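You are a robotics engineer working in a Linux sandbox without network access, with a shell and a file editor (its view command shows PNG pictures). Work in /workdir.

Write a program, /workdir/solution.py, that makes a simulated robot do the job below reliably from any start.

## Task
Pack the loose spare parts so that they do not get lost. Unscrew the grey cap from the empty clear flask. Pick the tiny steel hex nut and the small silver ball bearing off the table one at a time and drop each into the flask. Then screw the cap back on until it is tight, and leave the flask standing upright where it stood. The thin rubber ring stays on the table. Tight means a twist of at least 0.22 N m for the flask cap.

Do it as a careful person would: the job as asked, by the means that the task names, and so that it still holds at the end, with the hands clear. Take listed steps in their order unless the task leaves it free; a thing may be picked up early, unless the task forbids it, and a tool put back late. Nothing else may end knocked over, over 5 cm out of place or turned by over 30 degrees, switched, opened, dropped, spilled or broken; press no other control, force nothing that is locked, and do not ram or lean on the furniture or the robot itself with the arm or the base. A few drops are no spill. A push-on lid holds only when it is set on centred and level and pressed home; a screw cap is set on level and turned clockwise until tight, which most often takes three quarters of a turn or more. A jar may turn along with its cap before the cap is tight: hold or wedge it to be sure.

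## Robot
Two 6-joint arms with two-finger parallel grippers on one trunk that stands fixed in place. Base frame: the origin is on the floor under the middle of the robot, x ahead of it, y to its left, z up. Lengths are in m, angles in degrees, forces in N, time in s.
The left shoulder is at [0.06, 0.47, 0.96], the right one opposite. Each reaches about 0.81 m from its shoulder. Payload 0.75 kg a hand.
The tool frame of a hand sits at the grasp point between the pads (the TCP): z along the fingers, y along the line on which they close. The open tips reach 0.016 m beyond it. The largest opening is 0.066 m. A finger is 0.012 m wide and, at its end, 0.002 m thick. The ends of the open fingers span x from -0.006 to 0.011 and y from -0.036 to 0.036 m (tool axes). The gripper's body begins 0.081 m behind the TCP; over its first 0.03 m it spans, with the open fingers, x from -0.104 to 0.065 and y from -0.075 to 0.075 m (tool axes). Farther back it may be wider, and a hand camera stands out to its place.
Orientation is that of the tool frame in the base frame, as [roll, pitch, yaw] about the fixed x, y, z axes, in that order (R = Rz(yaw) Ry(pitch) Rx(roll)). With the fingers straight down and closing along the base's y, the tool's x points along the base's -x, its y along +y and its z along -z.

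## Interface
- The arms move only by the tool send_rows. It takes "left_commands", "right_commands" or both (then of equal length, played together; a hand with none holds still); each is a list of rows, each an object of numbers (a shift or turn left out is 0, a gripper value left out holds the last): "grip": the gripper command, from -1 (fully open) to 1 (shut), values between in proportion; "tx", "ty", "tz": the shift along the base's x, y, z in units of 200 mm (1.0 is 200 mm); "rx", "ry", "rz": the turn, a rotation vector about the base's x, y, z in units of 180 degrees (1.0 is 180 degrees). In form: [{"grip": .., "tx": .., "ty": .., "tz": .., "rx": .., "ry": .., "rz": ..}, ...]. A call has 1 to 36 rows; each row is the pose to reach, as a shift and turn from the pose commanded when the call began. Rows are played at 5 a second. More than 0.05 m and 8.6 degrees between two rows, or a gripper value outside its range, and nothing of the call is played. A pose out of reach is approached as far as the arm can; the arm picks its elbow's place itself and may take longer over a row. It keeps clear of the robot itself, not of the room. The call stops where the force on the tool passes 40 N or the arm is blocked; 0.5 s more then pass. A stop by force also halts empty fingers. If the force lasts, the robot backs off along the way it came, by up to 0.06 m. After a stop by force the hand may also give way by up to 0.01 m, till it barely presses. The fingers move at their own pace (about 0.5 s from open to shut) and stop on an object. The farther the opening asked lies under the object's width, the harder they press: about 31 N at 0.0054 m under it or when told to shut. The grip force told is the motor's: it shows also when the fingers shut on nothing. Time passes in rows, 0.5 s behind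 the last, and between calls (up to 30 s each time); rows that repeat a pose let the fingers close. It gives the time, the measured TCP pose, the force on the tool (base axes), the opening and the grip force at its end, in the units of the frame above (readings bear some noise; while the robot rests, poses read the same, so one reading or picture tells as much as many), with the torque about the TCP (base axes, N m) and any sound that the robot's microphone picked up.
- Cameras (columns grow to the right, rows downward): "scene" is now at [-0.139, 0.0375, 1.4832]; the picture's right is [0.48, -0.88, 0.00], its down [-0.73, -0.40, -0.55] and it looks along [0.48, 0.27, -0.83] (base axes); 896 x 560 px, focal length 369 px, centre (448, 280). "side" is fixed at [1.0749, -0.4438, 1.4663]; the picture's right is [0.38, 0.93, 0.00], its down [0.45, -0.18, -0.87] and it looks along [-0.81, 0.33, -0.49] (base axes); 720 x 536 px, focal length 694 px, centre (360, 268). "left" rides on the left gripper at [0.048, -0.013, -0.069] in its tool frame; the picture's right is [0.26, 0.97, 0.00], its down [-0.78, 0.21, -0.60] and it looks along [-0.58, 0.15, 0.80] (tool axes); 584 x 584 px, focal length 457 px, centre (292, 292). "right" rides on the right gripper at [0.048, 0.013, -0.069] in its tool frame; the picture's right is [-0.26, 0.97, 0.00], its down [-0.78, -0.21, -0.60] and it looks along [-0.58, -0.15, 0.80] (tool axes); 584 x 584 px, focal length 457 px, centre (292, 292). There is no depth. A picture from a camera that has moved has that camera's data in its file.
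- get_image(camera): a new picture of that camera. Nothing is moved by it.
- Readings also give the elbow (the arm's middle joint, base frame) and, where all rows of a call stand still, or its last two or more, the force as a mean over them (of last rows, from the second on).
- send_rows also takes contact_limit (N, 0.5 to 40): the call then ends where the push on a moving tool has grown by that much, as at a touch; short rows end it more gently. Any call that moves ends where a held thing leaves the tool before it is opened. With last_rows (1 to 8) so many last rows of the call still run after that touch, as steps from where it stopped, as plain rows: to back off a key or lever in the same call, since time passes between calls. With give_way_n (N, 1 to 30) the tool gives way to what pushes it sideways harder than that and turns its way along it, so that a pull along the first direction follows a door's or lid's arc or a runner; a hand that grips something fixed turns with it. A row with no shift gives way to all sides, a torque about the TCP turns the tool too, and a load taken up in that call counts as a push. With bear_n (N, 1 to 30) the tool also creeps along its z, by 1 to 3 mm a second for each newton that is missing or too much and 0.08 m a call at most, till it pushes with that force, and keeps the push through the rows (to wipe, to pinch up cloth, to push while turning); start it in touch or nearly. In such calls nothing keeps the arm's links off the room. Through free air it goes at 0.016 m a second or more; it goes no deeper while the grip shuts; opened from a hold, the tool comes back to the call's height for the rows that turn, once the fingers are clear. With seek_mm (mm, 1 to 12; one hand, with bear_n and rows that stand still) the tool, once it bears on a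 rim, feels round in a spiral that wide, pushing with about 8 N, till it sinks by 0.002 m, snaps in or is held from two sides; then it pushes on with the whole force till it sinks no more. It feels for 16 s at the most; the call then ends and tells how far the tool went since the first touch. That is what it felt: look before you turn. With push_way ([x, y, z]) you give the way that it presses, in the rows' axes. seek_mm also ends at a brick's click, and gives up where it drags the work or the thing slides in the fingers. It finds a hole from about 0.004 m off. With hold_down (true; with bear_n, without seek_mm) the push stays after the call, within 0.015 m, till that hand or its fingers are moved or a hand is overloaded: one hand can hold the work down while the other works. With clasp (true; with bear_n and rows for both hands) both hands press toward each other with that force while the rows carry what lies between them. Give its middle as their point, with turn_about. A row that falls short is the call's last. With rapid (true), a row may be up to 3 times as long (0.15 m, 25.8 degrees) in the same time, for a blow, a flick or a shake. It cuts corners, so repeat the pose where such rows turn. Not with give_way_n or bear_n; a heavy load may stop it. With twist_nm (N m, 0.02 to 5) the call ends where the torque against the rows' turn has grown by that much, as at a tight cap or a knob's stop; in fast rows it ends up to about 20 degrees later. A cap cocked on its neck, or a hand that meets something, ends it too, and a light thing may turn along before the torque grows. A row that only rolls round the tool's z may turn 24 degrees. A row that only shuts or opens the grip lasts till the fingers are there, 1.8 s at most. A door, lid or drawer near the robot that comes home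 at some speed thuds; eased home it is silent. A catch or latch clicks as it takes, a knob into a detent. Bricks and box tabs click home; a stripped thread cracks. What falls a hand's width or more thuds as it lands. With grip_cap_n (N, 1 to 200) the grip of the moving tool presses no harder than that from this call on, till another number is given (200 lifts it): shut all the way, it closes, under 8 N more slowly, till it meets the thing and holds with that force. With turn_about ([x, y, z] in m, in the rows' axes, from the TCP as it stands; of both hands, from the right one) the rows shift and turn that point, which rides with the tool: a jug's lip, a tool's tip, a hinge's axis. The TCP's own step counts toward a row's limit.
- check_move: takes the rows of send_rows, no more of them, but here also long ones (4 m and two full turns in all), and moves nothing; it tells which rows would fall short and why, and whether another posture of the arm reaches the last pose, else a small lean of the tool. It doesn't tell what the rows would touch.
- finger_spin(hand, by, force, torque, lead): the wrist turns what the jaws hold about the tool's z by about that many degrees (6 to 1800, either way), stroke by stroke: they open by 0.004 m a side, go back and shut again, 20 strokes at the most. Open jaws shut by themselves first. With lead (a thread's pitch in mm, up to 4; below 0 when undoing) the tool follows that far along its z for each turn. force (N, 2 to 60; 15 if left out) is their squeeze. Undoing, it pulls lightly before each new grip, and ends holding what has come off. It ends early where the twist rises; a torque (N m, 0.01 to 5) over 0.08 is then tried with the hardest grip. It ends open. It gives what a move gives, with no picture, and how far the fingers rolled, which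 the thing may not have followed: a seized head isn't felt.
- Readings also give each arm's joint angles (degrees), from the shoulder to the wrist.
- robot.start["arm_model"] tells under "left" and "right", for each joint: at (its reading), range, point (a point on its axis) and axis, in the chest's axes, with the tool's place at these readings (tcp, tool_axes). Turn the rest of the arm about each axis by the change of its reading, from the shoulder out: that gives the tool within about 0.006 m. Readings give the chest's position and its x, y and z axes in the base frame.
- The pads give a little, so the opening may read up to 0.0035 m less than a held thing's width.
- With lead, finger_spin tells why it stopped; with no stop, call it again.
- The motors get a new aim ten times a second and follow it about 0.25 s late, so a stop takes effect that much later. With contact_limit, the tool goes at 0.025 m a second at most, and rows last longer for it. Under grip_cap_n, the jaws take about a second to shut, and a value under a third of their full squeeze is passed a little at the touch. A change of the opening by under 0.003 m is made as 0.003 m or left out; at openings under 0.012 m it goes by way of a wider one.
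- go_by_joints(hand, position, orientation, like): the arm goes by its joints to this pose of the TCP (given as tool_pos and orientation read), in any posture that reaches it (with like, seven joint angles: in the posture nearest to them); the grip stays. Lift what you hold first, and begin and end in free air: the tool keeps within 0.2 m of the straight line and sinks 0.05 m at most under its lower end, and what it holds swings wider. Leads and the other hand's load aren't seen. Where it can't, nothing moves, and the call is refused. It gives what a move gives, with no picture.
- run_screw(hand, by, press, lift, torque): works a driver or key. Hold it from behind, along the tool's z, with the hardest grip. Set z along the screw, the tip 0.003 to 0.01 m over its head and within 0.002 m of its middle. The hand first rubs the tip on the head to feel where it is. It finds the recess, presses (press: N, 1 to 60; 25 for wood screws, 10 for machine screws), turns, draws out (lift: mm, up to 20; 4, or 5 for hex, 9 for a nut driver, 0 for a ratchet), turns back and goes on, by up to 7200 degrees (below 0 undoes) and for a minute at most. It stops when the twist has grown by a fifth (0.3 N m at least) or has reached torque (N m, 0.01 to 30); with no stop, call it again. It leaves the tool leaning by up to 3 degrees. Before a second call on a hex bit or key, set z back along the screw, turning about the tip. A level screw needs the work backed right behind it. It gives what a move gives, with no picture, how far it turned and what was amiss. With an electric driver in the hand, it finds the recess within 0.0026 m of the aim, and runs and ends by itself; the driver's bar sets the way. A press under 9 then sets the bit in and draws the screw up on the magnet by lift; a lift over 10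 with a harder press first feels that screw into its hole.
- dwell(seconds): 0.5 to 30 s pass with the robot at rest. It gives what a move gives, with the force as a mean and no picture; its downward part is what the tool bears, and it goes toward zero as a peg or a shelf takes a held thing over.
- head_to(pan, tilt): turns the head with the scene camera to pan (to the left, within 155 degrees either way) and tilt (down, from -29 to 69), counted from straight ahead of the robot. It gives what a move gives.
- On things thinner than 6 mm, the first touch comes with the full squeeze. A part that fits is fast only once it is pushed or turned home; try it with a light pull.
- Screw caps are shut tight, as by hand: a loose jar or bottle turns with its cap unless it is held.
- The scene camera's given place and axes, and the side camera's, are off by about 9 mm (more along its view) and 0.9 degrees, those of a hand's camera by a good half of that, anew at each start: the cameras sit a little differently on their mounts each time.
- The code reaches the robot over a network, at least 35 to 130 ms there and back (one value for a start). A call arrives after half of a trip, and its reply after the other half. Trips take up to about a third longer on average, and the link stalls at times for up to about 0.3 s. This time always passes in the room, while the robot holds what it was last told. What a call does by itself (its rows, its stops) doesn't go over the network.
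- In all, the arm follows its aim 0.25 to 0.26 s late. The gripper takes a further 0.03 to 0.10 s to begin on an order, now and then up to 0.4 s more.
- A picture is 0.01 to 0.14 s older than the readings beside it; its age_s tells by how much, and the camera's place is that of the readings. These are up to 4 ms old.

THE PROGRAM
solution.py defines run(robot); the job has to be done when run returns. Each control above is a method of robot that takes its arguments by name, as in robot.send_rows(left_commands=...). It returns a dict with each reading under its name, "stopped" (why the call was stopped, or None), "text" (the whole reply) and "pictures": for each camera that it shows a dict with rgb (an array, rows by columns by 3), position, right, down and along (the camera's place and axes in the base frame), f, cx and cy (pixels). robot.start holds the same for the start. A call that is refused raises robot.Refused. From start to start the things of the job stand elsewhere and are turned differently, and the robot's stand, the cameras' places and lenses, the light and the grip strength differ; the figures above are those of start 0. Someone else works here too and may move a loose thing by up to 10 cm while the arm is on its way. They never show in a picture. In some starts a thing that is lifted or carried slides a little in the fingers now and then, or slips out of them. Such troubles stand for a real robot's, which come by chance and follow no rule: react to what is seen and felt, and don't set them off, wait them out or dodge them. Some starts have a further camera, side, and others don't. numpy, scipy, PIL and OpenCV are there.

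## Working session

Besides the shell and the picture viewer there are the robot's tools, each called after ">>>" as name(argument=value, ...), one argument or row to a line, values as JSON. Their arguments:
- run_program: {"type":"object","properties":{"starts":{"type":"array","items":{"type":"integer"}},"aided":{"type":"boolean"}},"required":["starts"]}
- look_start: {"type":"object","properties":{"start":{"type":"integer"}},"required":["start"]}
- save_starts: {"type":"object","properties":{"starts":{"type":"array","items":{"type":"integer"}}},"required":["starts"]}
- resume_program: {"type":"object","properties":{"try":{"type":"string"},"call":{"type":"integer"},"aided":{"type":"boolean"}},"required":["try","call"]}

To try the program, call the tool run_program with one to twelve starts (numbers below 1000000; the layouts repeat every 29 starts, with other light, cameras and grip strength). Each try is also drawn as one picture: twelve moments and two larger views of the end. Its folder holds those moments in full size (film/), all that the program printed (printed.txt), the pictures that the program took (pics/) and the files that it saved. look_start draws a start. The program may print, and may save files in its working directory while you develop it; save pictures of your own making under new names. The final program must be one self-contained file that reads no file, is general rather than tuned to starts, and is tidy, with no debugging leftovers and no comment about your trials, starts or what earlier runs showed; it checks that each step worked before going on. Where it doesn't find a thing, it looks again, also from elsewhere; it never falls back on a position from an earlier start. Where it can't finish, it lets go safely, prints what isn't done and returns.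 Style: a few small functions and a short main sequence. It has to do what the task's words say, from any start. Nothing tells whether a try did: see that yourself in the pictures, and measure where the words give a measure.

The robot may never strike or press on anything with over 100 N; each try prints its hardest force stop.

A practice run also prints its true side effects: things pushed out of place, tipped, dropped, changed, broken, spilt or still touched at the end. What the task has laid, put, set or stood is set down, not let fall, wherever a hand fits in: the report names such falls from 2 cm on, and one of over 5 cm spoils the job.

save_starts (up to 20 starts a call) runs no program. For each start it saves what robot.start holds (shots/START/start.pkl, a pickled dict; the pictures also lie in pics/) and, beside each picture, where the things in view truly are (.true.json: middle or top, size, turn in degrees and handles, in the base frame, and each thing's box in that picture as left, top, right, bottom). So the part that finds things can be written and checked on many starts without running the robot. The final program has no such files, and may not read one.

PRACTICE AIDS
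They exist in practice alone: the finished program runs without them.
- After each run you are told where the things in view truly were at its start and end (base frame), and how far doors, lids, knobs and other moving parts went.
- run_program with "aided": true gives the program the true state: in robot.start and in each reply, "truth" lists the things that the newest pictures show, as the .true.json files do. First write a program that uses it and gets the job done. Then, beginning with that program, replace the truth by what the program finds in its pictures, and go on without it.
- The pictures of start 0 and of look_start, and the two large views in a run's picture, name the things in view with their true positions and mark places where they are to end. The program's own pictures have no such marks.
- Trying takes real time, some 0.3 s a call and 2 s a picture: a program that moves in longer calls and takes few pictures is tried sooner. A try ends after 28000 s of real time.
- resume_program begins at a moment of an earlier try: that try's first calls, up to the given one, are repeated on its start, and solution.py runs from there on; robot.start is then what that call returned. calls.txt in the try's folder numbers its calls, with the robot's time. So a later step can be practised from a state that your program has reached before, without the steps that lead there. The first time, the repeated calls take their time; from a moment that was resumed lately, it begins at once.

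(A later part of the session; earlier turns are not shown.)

```bash
cd /workdir && sed -n '/^76 ==pack/,/^108/p;/^145 ==pack/,/^155/p' runs/019_start21/printed.txt | grep -v "looking again" | cut -c1-150; echo; sed -n '/^121 ==close/,/^231/p' runs/019_start19/printed.txt | grep -v "pin . cap.* 0\.[0-3]. off" | cut -c1-150; echo;  sed -n '/^75 ==pack/,/^88/p' runs/019_start10/printed.txt | cut -c1-150
```

```text
76 ==pack nut
76 plan nut right [20.  0.]
78   pin r nut [ 0.5642 -0.0664  0.8001] 0.67 off [-4.8 -3.4  0.1] tilt 0
78   askew 26
78 plan nut right [20. 26.]
79   line [ 0.9 -0.6  0.7] r [ 0.5622 -0.0731  0.8393] w 0.0297 F [-26.9 -17.9   0.8] tw -0.03 q7 -31
80   pin r nut [ 0.5636 -0.0663  0.8005] 0.48 off [-5.4 -3.3  0.5] tilt 0
84   settle [-0.2 -0.9 -0.9]
85   line [0.7 2.5 3.9] r [ 0.565  -0.0622  0.8194] w 0.0297 F [-5.6 -5.   5.9] tw -0.06 q7 -31
86   grip 0.014 r [ 0.5643 -0.0614  0.8194] w 0.0135 F [-25.9 -20.1   2.4] tw 0.02 q7 -30
87   grip 0.008 r [ 0.5645 -0.0612  0.8195] w 0.0100 F [-26.  -19.3   2.9] tw 0.04 q7 -30
88   grip 0.000 r [ 0.5646 -0.0603  0.8197] w 0.0092 F [-25.7 -19.3   2.6] tw -0.01 q7 -30
89   line [-0.6 -0.5 -5.3] r [ 0.5641 -0.0608  0.8444] w 0.0092 F [-3.2 -3.1 -8.4] tw 0.02 q7 -29
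89 plan nut right [0. 0.]
90   STOP stopped in row 4 (right hand): the force on the tool passed its limit at 40 N (the readings are from after the stop); the commanded pose is 
90 !! TROUBLE the right arm was stopped in row 4 (right hand): the force on the tool passed its limit at 40 N (the readings are from after the stop); 
90 ==recover
90 ==withdraw left
91   grip 0.066 l [0.2714 0.4688 1.1453] w 0.0659 F [-2.3 -0.4 -3.5] tw 0.01 q7 -0
92 ==put_down right
92 plan nut right [20.  0.]
93   STOP stopped in row 3 (right hand): the force on the tool passed its limit at 40 N (the readings are from after the stop); the commanded pose is 
93 !! TROUBLE the right arm was stopped in row 3 (right hand): the force on the tool passed its limit at 40 N (the readings are from after the stop); 
93 ==recover
93 ==withdraw left
94   grip 0.066 l [0.2776 0.4672 1.134 ] w 0.0659 F [-3.2  0.9 -2.6] tw 0.01 q7 0
95 ==put_down right
95 plan nut right [20.  0.]
96   STOP stopped in row 3 (right hand): the force on the tool passed its limit at 40 N (the readings are from after the stop); the commanded pose is 
96 !! TROUBLE the right arm was stopped in row 3 (right hand): the force on the tool passed its limit at 40 N (the readings are from after the stop); 
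96 ==recover
96 ==withdraw left
97   grip 0.066 l [0.2758 0.467  1.1335] w 0.0659 F [-2.   0.1 -3.3] tw 0.03 q7 0
98 ==put_down right
98 plan nut right [20.  0.]
99   STOP stopped in row 3 (right hand): the force on the tool passed its limit at 40 N (the readings are from after the stop); the commanded pose is 
99 !! TROUBLE the right arm was stopped in row 3 (right hand): the force on the tool passed its limit at 40 N (the readings are from after the stop); 
99 ==recover
99 ==withdraw left
100   grip 0.066 l [0.2757 0.4675 1.1335] w 0.0659 F [-2.   0.3 -2.8] tw -0.01 q7 0
101 ==put_down right
101 plan nut right [20.  0.]
102   STOP stopped in row 4 (right hand): the force on the tool passed its limit at 40 N (the readings are from after the stop); the commanded pose is
102 !! TROUBLE the right arm was stopped in row 4 (right hand): the force on the tool passed its limit at 40 N (the readings are from after the stop);
102 ==recover
102 ==withdraw left
103   grip 0.066 l [0.2758 0.4675 1.1335] w 0.0659 F [-1.5  0.1 -3.3] tw 0.01 q7 0
104 ==put_down right
104 plan nut right [20.  0.]
106   STOP stopped in row 3 (right hand): the force on the tool changed by as much as was asked; the commanded pose now lies on the row's line, as far
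106   line [-1.6 -2.8  3.4] r [ 0.4738 -0.26    0.819 ] w 0.0092 F [-3.6 -1.   0.5] tw 0.02 q7 1
106 ==withdraw right
107   grip 0.030 r [ 0.4733 -0.259   0.8192] w 0.0302 F [-3.3 -0.8 -0.9] tw 0.10 q7 1
108   line [-0.9 -1.4 -3.1] r [ 0.4615 -0.2665  0.8542] w 0.0302 F [13.5  7.1 -6.4] tw 0.02 q7 0
145 ==pack bearing
145 plan bearing left [0. 0.]
147   pin l bearing [0.3899 0.2441 0.7988] 0.70 off [-3.1 -2.9 -1.2] tilt 0
148   line [ 2.  -2.  -0.5] l [0.3965 0.2391 0.8382] w 0.0481 F [2.3 0.  6.1] tw -0.02 q7 2
149   pin l bearing [0.3903 0.2442 0.7984] 0.63 off [-2.7 -2.8 -1.6] tilt 0
150   settle [-0.1  1.4 -1.8]
151   line [-0.   1.6  3.2] l [0.3949 0.2428 0.8165] w 0.0478 F [ 2.7 -0.8 19. ] tw -0.08 q7 2
152   STOP stopped in row 1 (left hand): the force on the tool passed its limit at 40 N (the readings are from after the stop); the commanded pose is 
152 !! TROUBLE the left arm was stopped in row 1 (left hand): the force on the tool passed its limit at 40 N (the readings are from after the stop); t
152 ==recover
152 ==withdraw left
153   grip 0.036 l [0.3958 0.2438 0.8167] w 0.0359 F [-0.4 -1.1 -0.7] tw -0.00 q7 1
154   line [-2.2  1.6 -2.5] l [0.3939 0.2451 0.8542] w 0.0362 F [-0.1 -0.4 -9.5] tw 0.01 q7 1
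155 ==withdraw right

121 ==close_flask
121 station left [ 0.385 -0.13   0.8  ]
123   pin l flask [ 0.3861 -0.1381  0.7953] 0.50 off [  2.1 -10.1  -4.7] tilt 0
124   line [-1.2 -0.  -3.3] l [ 0.3594 -0.0906  0.8907] w 0.0657 F [-7.3 11.9  4.6] tw 0.00 q7 0
125   pin l flask [ 0.3862 -0.138   0.7963] 0.56 off [  2.2 -10.   -3.7] tilt 0
126   settle [ 0.4 -0.1 -1.3]
127   line [-0.2  1.2 -0.7] l [ 0.3862 -0.1372  0.8857] w 0.0657 F [-9.3 14.2  5.5] tw -0.06 q7 1
128   grip 0.051 l [ 0.3859 -0.1373  0.8845] w 0.0505 F [-6.2 10.4  5.4] tw -0.06 q7 1
129   grip 0.045 l [ 0.3861 -0.1374  0.8843] w 0.0447 F [-7.2 12.   3.2] tw -0.00 q7 1
130   grip 0.000 l [ 0.3862 -0.1376  0.8843] w 0.0440 F [-5.5 11.2  6.6] tw -0.04 q7 1
130 ==carry left 
131   line [ 0.8  1.8 -3.2] l [ 0.387  -0.1358  0.8971] w 0.0440 F [  7.6 -15.2 -11.9] tw -0.11 q7 0
132   line [-0.9 -1.3 -2. ] l [ 0.384  -0.1309  0.8983] w 0.0440 F [  8.2 -18.4 -10.6] tw -0.05 q7 1
133   line [-0.1 -0.5  3.1] l [ 0.3847 -0.1302  0.8844] w 0.0440 F [-7.  12.4  8.4] tw -0.06 q7 1
133 plan cap right [0. 0.]
135   pin r cap [ 0.4389 -0.2856  0.7969] 0.83 off [-1.1 -5.6 -3.1] tilt 0
136   line [ 3.3 -0.4 -2.2] r [ 0.4421 -0.286   0.8576] w 0.0659 F [2.7 2.2 5. ] tw -0.05 q7 2
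137   pin r cap [ 0.4393 -0.2861  0.7972] 0.84 off [-0.7 -6.1 -2.8] tilt 0
139   settle [-0.9 -0.4 -1.7]
140   line [ 0.5  1.6 -1.1] r [ 0.4397 -0.2845  0.8211] w 0.0659 F [4.1 1.  5.5] tw -0.00 q7 2
144   settle [-0.5  0.6 -0.5]
145   grip 0.047 r [ 0.4395 -0.2867  0.8219] w 0.0470 F [ 6.1  2.8 -6.2] tw 0.01 q7 3
146   grip 0.041 r [ 0.4396 -0.2866  0.8222] w 0.0421 F [5.9 2.5 0.1] tw -0.03 q7 3
147   grip 0.000 r [ 0.4396 -0.2866  0.8224] w 0.0417 F [ 4.3  2.6 -0.2] tw -0.03 q7 3
148   line [-3.5 -1.6 -3.7] r [ 0.4362 -0.2881  0.8487] w 0.0417 F [-2.3 -0.5 -9.2] tw 0.00 q7 2
150   pin r cap [ 0.383  -0.1278  1.0025] 0.70 off [-1.  -5.8 -0.5] tilt 1
150   held [-0.  -0.3 24.1] lean 0.6
151   pin r flask [ 0.3828 -0.1265  0.7969] 0.41 off [-2.2 -4.5 -3.1] tilt 1
152   line [0.9 0.3 0.9] r [ 0.3841 -0.1263  1.0108] w 0.0416 F [4.1 2.8 7.7] tw 0.06 q7 -158
153   pin r cap [ 0.383  -0.1264  0.9867] 0.69 off [-2.  -6.4 -0.3] tilt 1
153   held [-0.4 -0.4 24. ] lean 1.0
154   pin r flask [ 0.3829 -0.1268  0.7981] 0.40 off [-2.1 -4.8 -1.9] tilt 1
155   line [ 1.  -0.2 -1.5] r [ 0.3848 -0.1269  0.9996] w 0.0416 F [3.7 5.1 7.9] tw 0.01 q7 -158
157   settle [ 0.5  0.3 -1.9]
158   line [0.1 0.  2.9] r [ 0.3838 -0.1267  0.9901] w 0.0416 F [14.4 14.5  3.8] tw -0.02 q7 -158
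159   line [0.5 0.7 1.3] r [ 0.3843 -0.126   0.9675] w 0.0416 F [ 6.9  6.3 14.5] tw -0.02 q7 -158
160   grip 0.066 r [ 0.3836 -0.1261  0.9625] w 0.0657 F [3.8 3.6 6.6] tw 0.01 q7 -158
161   line [-2.1 -2.3 -3.5] r [ 0.382  -0.1281  0.9989] w 0.0657 F [-2.1 -2.2 -9.1] tw -0.02 q7 -158
163   pin r cap [ 0.3831 -0.1263  0.9432] 0.76 off [-0.9 -6.3 -0.8] tilt 1
164   line [-0.8 -0.3 -3. ] r [ 0.3823 -0.1267  1.0032] w 0.0657 F [5.5 7.  6.2] tw 0.03 q7 -158
165   pin r cap [ 0.3832 -0.1262  0.9434] 0.74 off [-0.8 -5.2 -0.6] tilt 1
167   settle [0.5 0.6 2.3]
168   line [1.1 2.5 3.4] r [ 0.3843 -0.1237  0.9717] w 0.0657 F [2.9 3.5 7.8] tw 0.03 q7 -158
170   settle [ 0.1 -0.2 -1.7]
171   grip 0.047 r [ 0.3827 -0.1272  0.9647] w 0.0466 F [-1.8 -2.3  0.3] tw -0.05 q7 -157
172   grip 0.041 r [ 0.3827 -0.1273  0.9646] w 0.0421 F [-0.6 -1.6  2.4] tw -0.04 q7 -157
173   grip 0.000 r [ 0.3827 -0.1273  0.9646] w 0.0417 F [-0.4 -1.2  3.5] tw 0.02 q7 -157
174   line [0.4 0.2 2.9] r [ 0.3831 -0.1271  0.9645] w 0.0417 F [11.   9.4 16.1] tw 0.01 q7 -157
175   roll False r [ 0.3831 -0.1259  0.9637] w 0.0417 F [ 7.9  8.7 12.5] tw -0.08 q7 -106
176   roll False r [ 0.3839 -0.1256  0.9633] w 0.0417 F [5.2 6.6 9.2] tw -0.13 q7 -55
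177   roll False r [ 0.384  -0.1257  0.9633] w 0.0417 F [2.9 3.3 8. ] tw -0.11 q7 -52
178   roll False r [ 0.384  -0.1258  0.9632] w 0.0417 F [2.6 4.4 7.9] tw -0.14 q7 -49
179   roll False r [ 0.3841 -0.1258  0.9632] w 0.0417 F [ 7.8  8.8 11.1] tw -0.10 q7 -46
180   roll False r [ 0.3841 -0.1259  0.9631] w 0.0417 F [-0.7 -1.5  4.7] tw -0.13 q7 -43
181   roll False r [ 0.3841 -0.1259  0.9631] w 0.0417 F [4.3 3.3 8.4] tw -0.10 q7 -40
182   roll False r [ 0.3842 -0.126   0.9631] w 0.0416 F [ 7.9  9.1 11.2] tw -0.12 q7 -37
183   roll False r [ 0.3842 -0.1261  0.963 ] w 0.0416 F [-1.2 -1.3  4.6] tw -0.09 q7 -34
184   roll False r [ 0.3843 -0.1261  0.963 ] w 0.0416 F [2.9 2.9 7.8] tw -0.12 q7 -31
185   roll False r [ 0.3841 -0.1261  0.9629] w 0.0416 F [0.9 0.  4.8] tw -0.10 q7 -28
186   roll False r [ 0.3841 -0.1262  0.9629] w 0.0416 F [1.1 0.  4.9] tw -0.09 q7 -25
187   roll False r [ 0.3842 -0.1262  0.9629] w 0.0416 F [1.2 0.5 4.6] tw -0.10 q7 -22
188   roll False r [ 0.3842 -0.1263  0.9628] w 0.0416 F [ 0.7 -0.1  4.8] tw -0.12 q7 -20
189   roll False r [ 0.3843 -0.1264  0.9628] w 0.0416 F [3.3 2.9 6.5] tw -0.10 q7 -17
190   roll False r [ 0.3844 -0.1266  0.9627] w 0.0416 F [ 1.  -0.5  5.3] tw -0.12 q7 -14
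191   roll False r [ 0.3844 -0.1268  0.9627] w 0.0416 F [1.1 0.2 5.7] tw -0.09 q7 -11
192   roll False r [ 0.3844 -0.1268  0.9627] w 0.0416 F [ 1.5 -0.2  4.9] tw -0.12 q7 -8
193   roll False r [ 0.3845 -0.1269  0.9626] w 0.0416 F [10.3 10.6 13.4] tw -0.14 q7 -6
194   roll False r [ 0.3846 -0.127   0.9626] w 0.0416 F [1.9 1.  5.7] tw -0.10 q7 -2
195   roll False r [ 0.3847 -0.1271  0.9626] w 0.0416 F [11.8 10.5 13.7] tw -0.15 q7 1
196   roll False r [ 0.3848 -0.1273  0.9625] w 0.0416 F [3.2 1.2 6.3] tw -0.11 q7 4
197   roll False r [ 0.3848 -0.1273  0.9624] w 0.0416 F [11.7 10.8 12.9] tw -0.13 q7 6
198   roll False r [ 0.3847 -0.1277  0.9622] w 0.0416 F [-3.6 -5.7  0.7] tw -0.13 q7 10
199   roll False r [ 0.3848 -0.1278  0.9622] w 0.0416 F [ 0.4 -0.2  5.6] tw -0.13 q7 13
200   roll False r [ 0.3849 -0.1278  0.9622] w 0.0416 F [11.4 11.8 14.2] tw -0.18 q7 16
201   roll False r [ 0.3849 -0.1279  0.9621] w 0.0416 F [ 6.5  5.9 11.3] tw -0.15 q7 18
202   roll False r [ 0.385  -0.128   0.9621] w 0.0416 F [ 8.6  9.8 12.2] tw -0.14 q7 21
203   roll False r [ 0.385  -0.1281  0.9621] w 0.0416 F [ 6.2  5.3 11.8] tw -0.13 q7 24
204   roll False r [ 0.385  -0.1282  0.962 ] w 0.0416 F [10.7  9.5 14.4] tw -0.09 q7 27
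205   roll False r [ 0.3852 -0.1283  0.9622] w 0.0416 F [ 6.5  6.9 11.7] tw -0.15 q7 30
206   roll False r [ 0.3852 -0.1284  0.9622] w 0.0416 F [3.1 2.2 9.3] tw -0.10 q7 33
207   roll False r [ 0.3852 -0.1285  0.9621] w 0.0416 F [13.  11.5 16.8] tw -0.12 q7 36
208   roll False r [ 0.3852 -0.1286  0.9621] w 0.0416 F [ 6.3  6.4 10.9] tw -0.15 q7 39
209   roll False r [ 0.3851 -0.1287  0.9621] w 0.0416 F [12.8 10.3 14.8] tw -0.13 q7 42
210   roll False r [ 0.3851 -0.1289  0.962 ] w 0.0416 F [4.2 3.3 8.7] tw -0.15 q7 45
211   roll False r [ 0.385 -0.129  0.962] w 0.0416 F [ 1.1 -0.4  5.5] tw -0.13 q7 47
212   roll False r [ 0.385  -0.1291  0.9619] w 0.0416 F [ 9.8  7.1 12.5] tw -0.12 q7 50
213   roll False r [ 0.385  -0.1292  0.9619] w 0.0416 F [4.4 2.7 8.2] tw -0.15 q7 53
214   roll False r [ 0.3848 -0.1293  0.9618] w 0.0416 F [12.4 10.6 15.3] tw -0.12 q7 57
215   roll False r [ 0.3848 -0.1294  0.9618] w 0.0416 F [4.3 3.1 8.3] tw -0.11 q7 60
216   roll False r [ 0.3848 -0.1295  0.9617] w 0.0416 F [12.2  9.  14.2] tw -0.09 q7 63
217   roll False r [ 0.3848 -0.1296  0.9617] w 0.0416 F [ 6.5  5.5 11.7] tw -0.12 q7 66
218   roll False r [ 0.3847 -0.1297  0.9616] w 0.0416 F [2.8 1.1 8.1] tw -0.13 q7 68
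219   roll False r [ 0.3846 -0.1299  0.9616] w 0.0416 F [11.5 11.4 14.9] tw -0.15 q7 71
220   roll False r [ 0.3841 -0.1302  0.9617] w 0.0416 F [-5.2 -7.6  1.7] tw -0.13 q7 74
221   roll False r [ 0.3841 -0.1302  0.9617] w 0.0416 F [ 2.9 -0.6  8. ] tw -0.08 q7 77
222   STOP stopped in row 9 (right hand): the torque grew by the amount asked; the commanded pose is now the measured one
222   roll True r [ 0.3837 -0.1307  0.9614] w 0.0416 F [1.8 2.5 3.4] tw 0.16 q7 105
223   roll False r [ 0.3838 -0.1308  0.9615] w 0.0416 F [-1.8 -2.4  0. ] tw -0.45 q7 105
224   roll False r [ 0.3837 -0.1309  0.9615] w 0.0416 F [3.7 2.5 3.3] tw -0.48 q7 108
224   tight r [ 0.3837 -0.1309  0.9615] w 0.0416 F [3.7 2.5 3.3] tw -0.48 q7 108
224 ==withdraw right
225   grip 0.066 r [ 0.384  -0.1307  0.9613] w 0.0657 F [6.9 5.  4. ] tw -0.01 q7 110
226   line [-0.2 -0.6 -4.6] r [ 0.3833 -0.1321  0.9967] w 0.0657 F [ -2.1  -1.8 -10.3] tw 0.03 q7 110
227 ==bring_home
227 ==carry left 
228   line [-0.8  0.4  6.4] l [ 0.3852 -0.1316  0.9066] w 0.0438 F [  7.3 -15.5 -12.1] tw 0.01 q7 1
229   line [-2.3 -0.4  7.7] l [0.451  0.0495 0.914 ] w 0.0438 F [  9.4 -11.9 -10.6] tw -0.07 q7 1
230   line [-1.4  0.9  9.7] l [0.4519 0.0508 0.8971] w 0.0438 F [-7.7  5.6  6.2] tw -0.08 q7 1
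231   grip 0.066 l [0.4533 0.0518 0.8972] w 0.0658 F [-5.3  6.5  1.5] tw 0.06 q7 1

75 ==pack nut
75 plan nut left [ 40. -30.]
77   pin l nut [ 0.3993 -0.0848  0.8024] 0.59 off [-1.7  2.2  2.4] tilt 0
77   askew 29
77 plan nut left [40. -1.]
78   line [-0.8 -0.2 -0. ] l [ 0.3892 -0.0693  0.8358] w 0.0299 F [-7.8 14.9  4.4] tw -0.04 q7 -4
79   pin l nut [ 0.4015 -0.0875  0.8006] 0.49 off [ 0.5 -0.5  0.6] tilt 0
80   settle [-0.9 -0.4  0.7]
81   line [ 0.7 -0.5  6.4] l [ 0.4011 -0.0861  0.8213] w 0.0299 F [-12.8  16.2   7.1] tw -0.06 q7 -5
82   grip 0.014 l [ 0.4044 -0.085   0.8216] w 0.0140 F [-9.  15.1  7.3] tw -0.03 q7 -3
83   grip 0.008 l [ 0.4035 -0.0856  0.8217] w 0.0097 F [-9.1 13.4  5.1] tw 0.09 q7 -5
84   grip 0.000 l [ 0.404  -0.0855  0.8213] w 0.0090 F [-4.2 11.2  6.1] tw -0.05 q7 -5
85   line [-1.9  1.5 -6.1] l [ 0.4021 -0.084   0.8452] w 0.0090 F [ 1.3 -1.  -8.7] tw -0.04 q7 -5
85 plan nut left [50.  0.]
86   STOP stopped in row 6 (left hand): the held thing left the tool; the commanded pose is now the measured one
86    heard: thud
86 !! TROUBLE the left arm was stopped in row 6 (left hand): the held thing left the tool; the commanded pose is now the measured one
the left arm was stopped in row 6 (left hand): the held thing left the tool; the commanded pose is now the measured one; looking again
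86 ==recover
86 ==withdraw left
87   grip 0.030 l [ 0.4071 -0.0908  1.0135] w 0.0299 F [ 3.9 -4.   1.1] tw -0.08 q7 -5
88   line [-1.1 -0.2 -5.2] l [ 0.3895 -0.0632  1.0317] w 0.0299 F [  9.  -15.4  -2.2] tw -0.02 q7 -6
```

```bash
cd /workdir; ls; ls dev runs; wc -l dev/p*.py dev/trailer.py; cat dev/p1_motion.py
```

```text
__pycache__
an1.py
brief.sh
build.sh
dev
m.py
pics
runs
shots
solution.py
start0
v
dev:
__pycache__
ba.py
ba2.py
ba3.py
ba4.py
cal.py
cal2.py
chk.py
crops.py
design.py
fr.py
fr2.py
kin.py
metric.py
mkobs.py
motion.py
off.py
off2.py
p1_motion.py
p2_vision.py
p3_cal.py
p4_bench.py
p5_job.py
pics.py
sub.py
t1.py
t10.py
t11.py
t12.py
t13.py
t14.py
t15.py
t16.py
t17.py
t18.py
t19.py
t2.py
t20.py
t21.py
t22.py
t3.py
t4.py
t5.py
t6.py
t7.py
t8.py
t9.py
tracks.py
trailer.py
util.py
vision.py
x1.py

runs:
003_start0
004_start0
004_start6
005_start0
006_start0
007_start0
008_start0
009_start0
010_start13
010_start19
010_start22
010_start4
010_start5
010_start9
011_start0
011_start4
012_start0
012_start4
013_start0
014_start0
015_start0
016_start1
016_start2
016_start3
016_start5
017_start2
018_start2
019_start10
019_start19
019_start2
019_start21
019_start5
019_start7
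  273 dev/p1_motion.py
  156 dev/p2_vision.py
   73 dev/p3_cal.py
  129 dev/p4_bench.py
  303 dev/p5_job.py
   11 dev/pics.py
   71 dev/trailer.py
 1016 total
"""Packs a hex nut and a ball bearing into a screw-capped flask.

One arm holds the flask from the side while the other works the cap from above. The joints are
soft and read a few degrees off, so the arms first calibrate themselves from their own pictures,
and each grasp is steered by the camera of the hand that makes it. Lengths in m, angles in rad.
"""
import contextlib
import itertools
from collections import namedtuple

import cv2
import numpy as np
from scipy.spatial.transform import Rotation

UP = np.array([0.0, 0.0, 1.0])
SIDES = ("left", "right")
JOINTS = [0, 1, 3, 4, 5, 6]   # the third entry of a joint reading is a dummy
FULL_OPEN = 0.066
PARK = np.radians([0, -25, 100, 0, 105, 0])
SURVEY = np.radians([[9, -24, 119, 19, 46, 27], [37, 11, 73, 9, 47, 113], [69, -11, 94, 8, 77, 39],
                     [57, -30, 99, -3, 106, 50], [58, -14, 108, -51, 101, -22], [54, -16, 101, -22, 112, -34],
                     [60, 19, 48, -17, 92, 12], [15, 6, 79, 24, 108, 33]])

# The hand in its tool frame: spheres (x, y, z, radius) that cover it, the corners of a finger
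# (y counted from its inner face), and the leading corners of both open fingers.
HAND = np.array([[0.004, 0.034, 0.007, 0.009], [0.003, 0.04, -0.015, 0.014], [0, 0.046, -0.045, 0.024],
                 [0, 0.055, -0.085, 0.033], [0, 0, -0.1, 0.05], [0.045, 0, -0.09, 0.03], [-0.055, 0, -0.11, 0.035],
                 [-0.095, 0, -0.11, 0.04], [0, 0, -0.15, 0.05]])
HAND = np.r_[HAND, HAND[:4] * [1, -1, 1, 1]]
FINGER = np.array([[0.0087, 0, 0.016], [0.0087, 0.002, 0.016], [0, 0, 0.016],
                   [0.022, 0, -0.05], [0.022, 0.03, -0.05], [-0.022, 0, -0.05], [-0.022, 0.03, -0.05]])
TIPS = np.array([[0.0086, -0.033, 0.016], [0.0086, 0.033, 0.016]])

# A thing is known by the radii of its round edges, at a level over its foot, and by bare table around it.
Thing = namedtuple("Thing", "name width height level rings alone")
FLASK = Thing("flask", 0.048, 0.177, 0.1395, (0.0189, 0.022), False)
CAP = Thing("cap", 0.044, 0.036, 0.036, (0.0218,), False)
BEARING = Thing("bearing", 0.028, 0.008, 0.0085, (0.0052, 0.008, 0.0116, 0.014), False)
NUT = Thing("nut", 0.011, 0.005, 0.005, (0.0052,), True)
RING = Thing("ring", 0.022, 0.002, 0.002, (0.01,), True)
TABLE = 0.8     # about the height of the table top; each thing's own foot is measured
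RIM = 0.174     # height of the flask's mouth
SEAT = 0.141    # height of the tight cap's foot

# How a thing is taken: at what height over its foot, by what point of the tool, with what opening, and
# how far back along the fingers the hand stops to look.
Grasp = namedtuple("Grasp", "height point opening backs")
GRASPS = {FLASK: Grasp(0.087, np.array([0.0025, 0, 0.004]), FULL_OPEN, (0.1, 0.055)),
          CAP: Grasp(0.0, np.array([0, 0, 0.025]), FULL_OPEN, (0.07, 0.038)),
          BEARING: Grasp(0.0, np.array([0.0055, 0, 0.015]), 0.048, (0.12, 0.025)),
          NUT: Grasp(0.0, np.array([0.0055, 0, 0.014]), 0.03, (0.12, 0.025))}
SIDEWAYS = np.radians(81)   # lean of the hand that holds the flask
WOUND = np.radians(160)     # yaw of the hand that is ready for a full stroke of the cap
STROKE = np.radians(166)    # the wrist turns this far to either side
FIRM = 0.3                  # N m of twist that count as tight, with a margin for the wrist's friction
ASIDES = 0.0014 * np.array([[0, 0, 0], [0, 0, 0], [1, 0, 0], [-1, 0, 0], [0, 1, 0], [0, -1, 0]])
LEANS = np.radians([0, 10, 20, 30, 40, 50, 60])
YAWS = np.radians([0, 30, -30, 60, -60, 90, -90, 120, -120, 155, -155])


class Trouble(Exception):
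    """A step did not work."""


def unit(v):
    return np.asarray(v, float) / np.linalg.norm(v)


def apart(a, b):
    """Distance as seen from above."""
    return np.linalg.norm(np.asarray(a)[..., :2] - np.asarray(b)[..., :2], axis=-1)


def turn(vector):
    """Rotation matrix of a rotation vector."""
    return cv2.Rodrigues(np.asarray(vector, float))[0]


def turn_vector(matrix):
    return Rotation.from_matrix(matrix).as_rotvec()


# ---------------------------------------------------------------- arms

class Arm:
    """Kinematics and motion of one arm. Its poses are true ones: readings plus calibrated offsets."""

    def __init__(self, rig, side, errors):
        model, chest = rig.robot.start["arm_model"][side], np.array(rig.robot.start["chest position"])
        self.rig, self.side = rig, side
        self.errors = errors      # joint offsets (6), camera shift (3) and turn (3)
        self.lead = np.zeros(6)   # how far the command stands ahead of each joint
        self.load = None          # the thing in its fingers,
        self.point = self.lean = None   # the point of the tool where that sits, and the lean it was taken with
        self.at = np.radians(model["at"])[JOINTS]
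        self.axes = np.array([unit(model["axis"][j]) for j in JOINTS])
        self.points = np.array(model["point"])[JOINTS] + chest
        self.limits = np.radians(model["range"])[JOINTS].T
        self.tcp = np.array(model["tcp"]) + chest
        self.frame = Rotation.from_matrix(np.transpose(model["tool_axes"])).as_matrix()
        self.shoulder = self.points[1]
        self.sense = np.sign(self.axes[5] @ self.frame[:, 2])   # the last joint's way that turns a cap shut
        self.read(rig.robot.start)

    def chain(self, q):
        """Tool pose for these joint angles, with the joints' axes and points."""
        rot, shift, axes, points = np.eye(3), np.zeros(3), [], []
        for axis, point, angle in zip(self.axes, self.points, q - self.at):
            axes.append(rot @ axis)
            points.append(rot @ point + shift)
            step = turn(axis * angle)
            shift, rot = shift + rot @ (point - step @ point), rot @ step
        return rot @ self.tcp + shift, rot @ self.frame, np.array(axes), np.array(points)

    def invert(self, p, rot, q):
        """Joint angles near q whose chain gives this pose, or None."""
        for _ in range(30):
            p0, rot0, axes, points = self.chain(q)
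            miss = np.r_[p - p0, turn_vector(rot @ rot0.T)]
            if np.abs(miss).max() < 2e-5:
                return q
            jac = np.hstack([np.cross(axes, p0 - points), axes]).T
            step = np.linalg.solve(jac.T @ jac + 1e-5 * np.eye(6), jac.T @ miss)
            q = np.clip(q + step * min(1, 0.3 / np.abs(step).max()), self.limits[0] - 0.1, self.limits[1] + 0.1)
        return None

    def read(self, reply):
        rough = np.radians(reply[self.side + "_joint angles"])[JOINTS]
        rot = Rotation.from_euler("xyz", reply[self.side + "_orientation"], degrees=True).as_matrix()
        fine = self.invert(np.array(reply[self.side + "_tool_pos"]), rot, rough)
        self.q = fine if fine is not None and np.abs(fine - rough).max() < 0.004 else rough
        self.width = reply[self.side + "_grip_width"]
        self.force = np.array(reply[self.side + "_wrist_force"])
        self.twist = float(np.dot(reply[self.side + "_wrist_torque"], rot[:, 2]))

    def pose(self, q=None):
        return self.chain((self.q if q is None else q) + self.errors[:6])[:2]

    def spheres(self, q):
        """Middles and radii of spheres that cover hand and forearm."""
        p, rot, _, points = self.chain(q + self.errors[:6])
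        return np.r_[p + HAND[:, :3] @ rot.T, np.linspace(points[4], points[2], 6)], np.r_[HAND[:, 3], [0.045] * 6]

    def solve(self, p, rot, seed):
        """Joint readings at which the tool truly has this pose, or None if it is out of easy reach."""
        true = self.invert(p, rot, seed + self.errors[:6])
        if true is None:
            return None
        q = true - self.errors[:6]
        return q if np.all((q > self.limits[0] + 0.05) & (q < self.limits[1] - 0.05)) and q[2] > 0.5 else None

    def posture(self, target, point, lean, yaw):
        """Joint readings that bring a point of the tool to the target, or None.

        The fingers point down, then lean toward the heading of the target from the shoulder plus the yaw."""
        heading = np.arctan2(*(target - self.shoulder)[1::-1])
        rot = turn(UP * (heading + yaw)) @ turn([0, np.pi - lean, 0])
        seed = np.array([heading * self.axes[0, 2], 0.2, 1.3, 0, 1.3 - lean * 1.2, -self.sense * yaw])
        return self.solve(target - rot @ point, rot, seed)

    def levers(self, q):
        """Lever of the arm's weight about each joint."""
        p, _, axes, points = self.chain(q)
        return -np.cross(axes, (p + points[4]) / 2 - points)[:, 2]

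    def friction(self, q):
        """How far the command leads each joint while it slides."""
        return np.radians([0.15, 0.25 + 1.7 * abs(self.levers(q)[1]), 0.35, 0.13, 0.22, 0.13])

    def aim(self, q):
        """The command that carries the arm's weight at q."""
        return q - np.radians([0, 2.8, 1.5, 0, 0, 0]) * self.levers(q)

    def steps(self, start, end, pace):
        """Joint angles on the straight way from start to end that lie at most a row apart."""
        poses = [self.chain(q)[:2] for q in np.linspace(start, end, 5)]
        size = max(max(np.linalg.norm(a[0] - b[0]) / 0.04, np.linalg.norm(turn_vector(a[1] @ b[1].T)) / 0.135)
                   for a, b in zip(poses, poses[1:]))
        return list(np.linspace(start, end, 2 + int(4 * size / pace))[1:])

    def follow(self, path, opening=None, rest=1, pace=1.0, **limits):
        """Moves through these joint readings, leading each joint by its friction. Tells if a limit ended the move."""
        lead, last, aims = self.lead, self.q, [self.aim(self.q) + self.lead]
        for q in path:
            way = np.sign(q - last) * (np.abs(q - last) > 5e-4)
            lead, last = np.where(way == 0, lead, way * np.maximum(self.friction(q), way * lead)), q
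            aims += self.steps(aims[-1], self.aim(q) + lead, pace)
        poses = [self.chain(aim)[:2] for aim in aims + aims[-1:] * rest]
        for first in range(0, len(poses) - 1, 36):
            (p0, rot0), *ahead = poses[first:first + 37]
            rows = [dict(zip(("tx", "ty", "tz", "rx", "ry", "rz"), map(float, np.r_[(p - p0) / 0.2, turn_vector(rot @ rot0.T) / np.pi])))
                    for p, rot in ahead]
            if opening is not None:
                rows[0]["grip"] = 1 - 2 * min(opening / FULL_OPEN, 1)
            stopped = self.rig.call("send_rows", **{self.side + "_commands": rows}, **limits)["stopped"]
            if stopped:
                self.lead = np.zeros(6)
                if not limits:
                    raise Trouble(f"the {self.side} arm was {stopped}")
                return True
        stuck = self.friction(self.q) * 1.15 + np.radians(0.12)
        self.lead = np.clip(aims[-1] - self.aim(self.q), -stuck, stuck)
        return False

    def line(self, p, rot=None, step=0.012, **options):
        """Moves the tool along a straight line, by about this step a row."""
        p0, rot0 = self.pose()
        change = np.zeros(3) if rot is None else turn_vector(rot @ rot0.T)
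        count = 1 + int(max(np.linalg.norm(p - p0) / step, np.linalg.norm(change) / 0.09))
        path = [self.q]
        for part in np.arange(1, count + 1) / count:
            path.append(self.solve(p0 + part * (p - p0), turn(part * change) @ rot0, path[-1]))
            if path[-1] is None:
                raise Trouble(f"the {self.side} arm does not reach {np.round(p, 3)}")
        return self.follow(path[1:], **options)

    def settle(self, p, rot, within=0.001):
        """Corrects what friction left of a move, with as few joints as will do."""
        least = np.radians([0.06, 0.3, 0.2, 0.15, 0.35, 0.3])
        weight = np.r_[1 / within, 1 / within, 400, 50, 50, 30]
        for _ in range(6):
            p0, rot0, axes, points = self.chain(self.q + self.errors[:6])
            miss = np.r_[p - p0, turn_vector(rot @ rot0.T)] * weight
            if max(np.hypot(*miss[:2]), abs(miss[2]), np.hypot(*miss[3:5])) < 1:
                return
            jac = np.hstack([np.cross(axes, p0 - points), axes]).T * weight[:, None]
            options = []
            for used in list(itertools.product((0, 1), repeat=6))[1:]:
                step = np.linalg.lstsq(jac * used, miss, rcond=None)[0]
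                step = np.sign(step) * np.maximum(np.abs(step), least) * used
                options.append((np.sum((miss - jac @ step) ** 2) + np.sum((jac * least * used / 2) ** 2), step))
            self.follow([self.q + min(options, key=lambda option: option[0])[1]], rest=0)

    def grip(self, opening):
        self.follow([self.q], opening, rest=4)


class Rig:
    """The robot with its calibration."""

    def __init__(self, robot):
        self.robot = robot
        self.errors = np.zeros(30)   # of the left arm (12), the right arm (12) and the scene camera (6)
        self.arms = [Arm(self, side, self.errors[12 * i:12 * i + 12]) for i, side in enumerate(SIDES)]

    def call(self, name, **arguments):
        try:
            reply = getattr(self.robot, name)(**arguments)
        except self.robot.Refused as refusal:
            raise Trouble(f"{name} was refused: {refusal}") from refusal
        for arm in self.arms:
            arm.read(reply)
        return reply

    def other(self, arm):
        return self.arms[arm is self.arms[0]]

    def look(self, arm=None):
        """A new picture of a hand's camera, or of the scene camera."""
        camera = arm.side if arm else "scene"
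        return View(self.robot.get_image(camera=camera)["pictures"][camera], arm.errors if arm else self.errors[24:], arm)

    def survey(self, count):
        """Pictures of the table from all sides, from well above all that stands on it; each count has other sides."""
        shift = [0, -9, 7][count % 3]
        self.call("head_to", pan=shift, tilt=45)
        views = [self.look()]
        for arm in self.arms:
            for q in SURVEY:
                arm.follow([q + np.radians([shift, 0, 0, 0, 0, 0])], rest=2)
                views.append(self.look(arm))
            arm.follow([PARK])
        return views
```

```bash
cd /workdir; cat dev/p2_vision.py dev/p3_cal.py
```

```text
# ---------------------------------------------------------------- pictures

class Grid:
    """A square of points on a level plane."""

    def __init__(self, middle, reach, step):
        self.middle, self.step, self.count = np.array(middle, float), step, 2 * int(reach / step) + 1
        self.corner = self.middle - np.array([1, 1, 0]) * step * (self.count // 2)
        rows, columns = np.indices((self.count, self.count))
        self.points = np.float32(self.corner + step * np.dstack([columns, rows, 0 * rows]))

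    def sample(self, image, points):
        cells = np.clip(np.rint((points - self.corner) / self.step), 0, self.count - 1).astype(int)
        return image[cells[..., 1], cells[..., 0]]


class View:
    """A picture and the pose of its camera, which follows the calibration."""

    def __init__(self, picture, errors, arm=None):
        self.rgb, self.f, self.errors, self.arm = picture["rgb"], picture["f"], errors, arm
        self.grey = cv2.cvtColor(self.rgb, cv2.COLOR_RGB2GRAY)
        self.centre = np.array([picture["cx"], picture["cy"]]) - 0.5
        self.place = np.array(picture["position"])
        self.axes = Rotation.from_matrix(np.transpose([picture[k] for k in ("right", "down", "along")])).as_matrix()
        self.hidden = []   # outlines, in the tool frame, of what hides part of the picture
        if arm:
            self.q = arm.q
            p, rot = arm.chain(arm.q)[:2]
            self.place, self.axes = rot.T @ (self.place - p), rot.T @ self.axes
            self.hidden = [(FINGER + [0, arm.width / 2, 0]) * [1, side, 1] for side in (1, -1)]

    def mount(self):
        """The camera's pose on what carries it."""
        return self.place + self.errors[-6:-3], turn(self.errors[-3:]) @ self.axes

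    def pose(self):
        place, axes = self.mount()
        p, rot = self.arm.pose(self.q) if self.arm else (np.zeros(3), np.eye(3))
        return p + rot @ place, rot @ axes

    def project(self, points, camera):
        seen = (points - camera[0]) @ camera[1]
        return seen[..., :2] / np.maximum(seen[..., 2:], 1e-3) * self.f + self.centre

    def clear(self, margin):
        """The part of the picture that the hand leaves free."""
        mask = np.ones(self.grey.shape, np.uint8)
        for outline in self.hidden:
            cv2.fillConvexPoly(mask, cv2.convexHull(np.int32(self.project(outline, self.mount()))), 0)
        return cv2.erode(mask, np.ones((2 * margin + 1,) * 2))

    def flatten(self, image, grid, height=0.0):
        """The image as seen from straight above, were all it shows at this height over the grid."""
        p, rot = self.pose()
        lens = np.array([[self.f, 0, self.centre[0]], [0, self.f, self.centre[1]], [0, 0, 1]])
        warp = lens @ rot.T @ np.c_[[grid.step, 0, 0], [0, grid.step, 0], grid.corner + UP * height - p]
        flat = cv2.warpPerspective(np.float32(image), warp, (grid.count,) * 2, flags=cv2.INTER_LINEAR | cv2.WARP_INVERSE_MAP)
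        cells = np.arange(grid.count, dtype=np.float32)
        return flat * (cells * float(warp[2, 0]) + cells[:, None] * float(warp[2, 1]) > -warp[2, 2])

    def edges(self, grid, height):
        """Flattened edges as complex numbers (twice their direction, a strength up to 1), and where they count."""
        pixels = float(grid.step * self.f / np.linalg.norm(grid.middle + UP * height - self.pose()[0]))
        smooth = cv2.GaussianBlur(np.float32(self.rgb), (0, 0), 0.6 * max(1, pixels))
        red, green, blue = cv2.split(np.log(smooth + 0.12 * float(self.grey.mean())))
        total, power = 0, 0
        for channel in (red + green + blue) / 3, 4 * ((red + blue) / 2 - green):
            flat = cv2.GaussianBlur(self.flatten(channel, grid, height), (0, 0), 0.7)
            jump = (cv2.Sobel(flat, -1, 1, 0) + 1j * cv2.Sobel(flat, -1, 0, 1)) * 0.3 * abs(1 + 1.2j / pixels)
            total, power = total + jump * jump, power + jump.real ** 2 + jump.imag ** 2
        seen = cv2.erode(self.flatten(self.clear(6), grid, height), np.ones((7, 7))) > 0.99
        return total / (power + 0.12 ** 2) * seen, seen


def spread(image, kernel):
    return cv2.filter2D(np.float32(image), -1, np.float32(kernel / np.abs(kernel).sum()), borderType=cv2.BORDER_CONSTANT)


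def likeness(view, thing, grid):
    """How much of the thing's round edges shows for each grid point it might stand on, and how much of them could."""
    ray = view.pose()[0] - grid.middle
    foot = complex(*ray[:2]) / ray[2] * thing.height if thing.alone and grid.step < 0.001 else 1e-9
    half = int((thing.rings[-1] + 0.012 + abs(foot)) / grid.step)
    y, x = np.mgrid[-half:half + 1, -half:half + 1] * grid.step
    top = x + 1j * y
    outline = top - foot * np.clip((top / foot).real, 0, 1)   # close by, the side of a lone thing shows as well
    ring = sum(np.exp(2j * np.angle(way) - ((np.abs(way) - r) / max(0.0005, 0.7 * grid.step)) ** 2) / r
               for r in thing.rings for way in (top, outline))
    edges, seen = view.edges(grid, thing.level)
    score = (spread(edges.real, ring.real) + spread(edges.imag, ring.imag)) * 2 / np.pi
    if thing.alone:
        score -= spread(np.abs(edges), np.abs(np.abs(outline) - thing.rings[-1] - 0.007) < 0.004)
    return score, spread(seen, np.abs(ring))


def search(views, thing, grid, allowed=True):
    """The grid point where the thing most likely stands, and how like it that looks."""
    total, weights = 0, 0.3
    for view in views:
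        score, seen = likeness(view, thing, grid)
        away = grid.points - np.float32(view.pose()[0])
        sharp = np.minimum(1, 0.4 ** 2 / np.einsum("ijk,ijk->ij", away, away)) * (seen > 0.8)
        total, weights = total + sharp * cv2.dilate(score, disc(5)), weights + sharp
    total = cv2.GaussianBlur(total / weights, (0, 0), 1.2) * allowed
    return np.float64(grid.points[np.unravel_index(total.argmax(), total.shape)]), total.max()


def pinpoint(view, thing, guess):
    """Where exactly the thing stands, and how like it that looks. Its size in the picture tells its depth."""
    ray = view.pose()[0] - guess - UP * thing.level
    scores, points = [], []
    for rise in np.linspace(-0.009, 0.009, 13):
        grid = Grid(guess + ray / ray[2] * rise, thing.rings[-1] + 0.018, 0.0004)
        near = apart(grid.points, grid.middle) < 0.006
        scores.append(likeness(view, thing, grid)[0][near] - 0.03 * (rise / 0.006) ** 2)
        points.append(grid.points[near])
    scores, points = np.concatenate(scores), np.concatenate(points)
    best = scores.argmax()
    weights = np.maximum(scores - 0.85 * scores[best], 1e-9) ** 2 * (np.linalg.norm(points - points[best], axis=1) < 0.007)
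    return weights @ points / weights.sum(), scores[best]


def askew(view, spot, closing):
    """Angle from the closing direction to the nearest one across the nut's corners, where the pads hold it best."""
    grid = Grid(spot, 0.015, 0.0003)
    edges = view.edges(grid, NUT.level)[0][apart(grid.points, spot) < 0.0075]
    return np.angle(-np.sum(edges ** 3) / complex(*closing[:2]) ** 6) / 6


def change(before, after, spot):
    """By how much the flask's floor has changed between two pictures, where it has changed most."""
    grid = Grid(spot + UP * 0.006, 0.04, 0.001)
    ratio = np.log((after.flatten(after.grey, grid) + 10) / (before.flatten(before.grey, grid) + 10))
    return np.abs(cv2.GaussianBlur(ratio - np.median(ratio), (0, 0), 2))[apart(grid.points, spot) < 0.02].max()


def largest(mask):
    """The largest connected part of a mask."""
    labels = cv2.connectedComponents(np.uint8(mask))[1]
    return labels == 1 + np.argmax(np.bincount(labels.ravel(), minlength=2)[1:])


def disc(size):
    return cv2.getStructuringElement(cv2.MORPH_ELLIPSE, (size, size))


def bare_table(view, grid):
    """Which grid points lie on the bare table top: the largest bright and even area in the picture."""
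    bright = np.log(cv2.GaussianBlur(np.float32(view.rgb.min(axis=2)), (0, 0), 1) + 10)
    even = cv2.morphologyEx(bright, cv2.MORPH_GRADIENT, disc(3)) < 0.12
    flat = view.flatten(bright * even, grid)
    bare = largest(cv2.morphologyEx(np.uint8(flat > np.percentile(flat, 85) - 0.7), cv2.MORPH_OPEN, disc(11)))
    return cv2.morphologyEx(np.uint8(bare), cv2.MORPH_CLOSE, disc(25))


# ---------------------------------------------------------------- calibration

def fingertips(view, brightest):
    """Pixels of the fingers' leading corners in a picture where only the fingers are dark."""
    corners = []
    for tip in TIPS:
        guess, beyond = view.project(np.array([tip, tip + [0.001, -0.01 * tip[1], 0.001]]), view.mount())
        left, top = np.maximum(np.int32(guess) - 70, 0)
        patch = cv2.resize(np.float32(brightest[top:top + 140, left:left + 140]), None, fx=4, fy=4)
        dark = np.argwhere(largest(patch < np.percentile(patch, [3, 60]).mean()))[:, ::-1] / 4 - 0.375 + [left, top]
        along = dark @ unit(beyond - guess)
        corners.append(dark[along > along.max() - 1].mean(axis=0))
    return np.array(corners)


def features(view):
    """Rays to the picture's distinct spots, in the camera's axes, their descriptors and their sizes."""
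    points, codes = cv2.SIFT_create(2500, contrastThreshold=0.01).detectAndCompute(view.grey, view.clear(12))
    if len(points) < 2:
        return np.ones((2, 3)), np.zeros((2, 128)), np.ones(2)
    rays = np.c_[(np.array([point.pt for point in points]) - 0.25 - view.centre) / view.f, np.ones(len(points))]
    rays /= np.linalg.norm(rays, axis=1, keepdims=True)
    return rays, np.sqrt(codes / codes.sum(axis=1, keepdims=True)), np.array([point.size for point in points])


def skew(a, b, base):
    """Angle by which rays a and b, from two places that lie base apart, fail to meet."""
    return np.sum(np.cross(a, b) * base, axis=-1) / np.sqrt(np.sum(np.cross(a, base) ** 2 + np.cross(b, base) ** 2, axis=-1))


def matches(views):
    """Spots seen in two pictures: the numbers of both views, the rays of both and the spots' sizes."""
    found, pairs = [features(view) for view in views], []
    for i, j in itertools.combinations(range(len(views)), 2):
        (p, rot), (p2, rot2) = views[i].pose(), views[j].pose()
        unlike = 1 - found[i][1] @ found[j][1].T
        mate, two = unlike.argmin(axis=1), np.partition(unlike, 1, axis=1)[:, :2]
        a, b, size = found[i][0], found[j][0][mate], np.hypot(found[i][2], found[j][2][mate])
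        good = (two[:, 0] < np.minimum(0.64 * two[:, 1], 0.18)) & (unlike.argmin(axis=0)[mate] == np.arange(len(mate)))
        good = np.flatnonzero(good & (np.abs(skew(a @ rot.T, b @ rot2.T, p2 - p)) < 0.12))
        if len(good) >= 10:
            fits = cv2.findEssentialMat((a / a[:, 2:])[good, :2], (b / b[:, 2:])[good, :2], np.eye(3), cv2.RANSAC, 0.999, 0.002)[1]
            if fits is not None and fits.sum() >= 10:
                pairs += [(i, j, a[k], b[k], size[k]) for k in good[fits.ravel() > 0][::1 + fits.sum() // 60]]
    if len(pairs) < 100:
        raise Trouble("the pictures have too little in common to calibrate the arms")
    return [np.array(column) for column in zip(*pairs)]


def calibrate(rig, views):
    """Finds the joint offsets and camera mounts with which all pictures agree."""
    hands = [[view for view in views if view.arm is arm] for arm in rig.arms]
    tips = [(own[0], fingertips(own[0], np.max([view.grey for view in own], axis=0))) for own in hands]
    i, j, a, b, size = matches(views)
    usual = np.r_[np.tile([0.02, 0.008, 0.008, 0.05, 0.04, 0.04] + [0.004] * 3 + [0.008] * 3, 2), [0.01] * 3, [0.015] * 3]

    def misses(errors):
        rig.errors[:] = errors
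        places, axes = map(np.array, zip(*[view.pose() for view in views]))
        rays = skew(np.einsum("nij,nj->ni", axes[i], a), np.einsum("nij,nj->ni", axes[j], b), places[j] - places[i])
        corners = np.ravel([view.project(TIPS, view.mount()) - seen for view, seen in tips])
        return np.r_[rays * views[-1].f / (1 + 0.15 * size), corners / 4]

    errors, trust = np.zeros(30), np.r_[np.ones(len(i)), [8] * 8]
    for scale in 20, 20, 8, 8, 3, 3, 1.5, 1, 1, 0.7, 0.5, 0.5:
        miss = misses(errors)
        weight = trust / (1 + (miss / scale) ** 2) / scale
        jac = np.transpose([misses(errors + nudge) - miss for nudge in 1e-6 * np.eye(30)]) / 1e-6
        errors -= np.linalg.lstsq(np.r_[jac * weight[:, None], np.diag(1 / usual)], np.r_[miss * weight, errors / usual], rcond=None)[0]
    if np.median(np.abs(misses(errors))) > 0.6:
        raise Trouble("the arms could not be calibrated")
```

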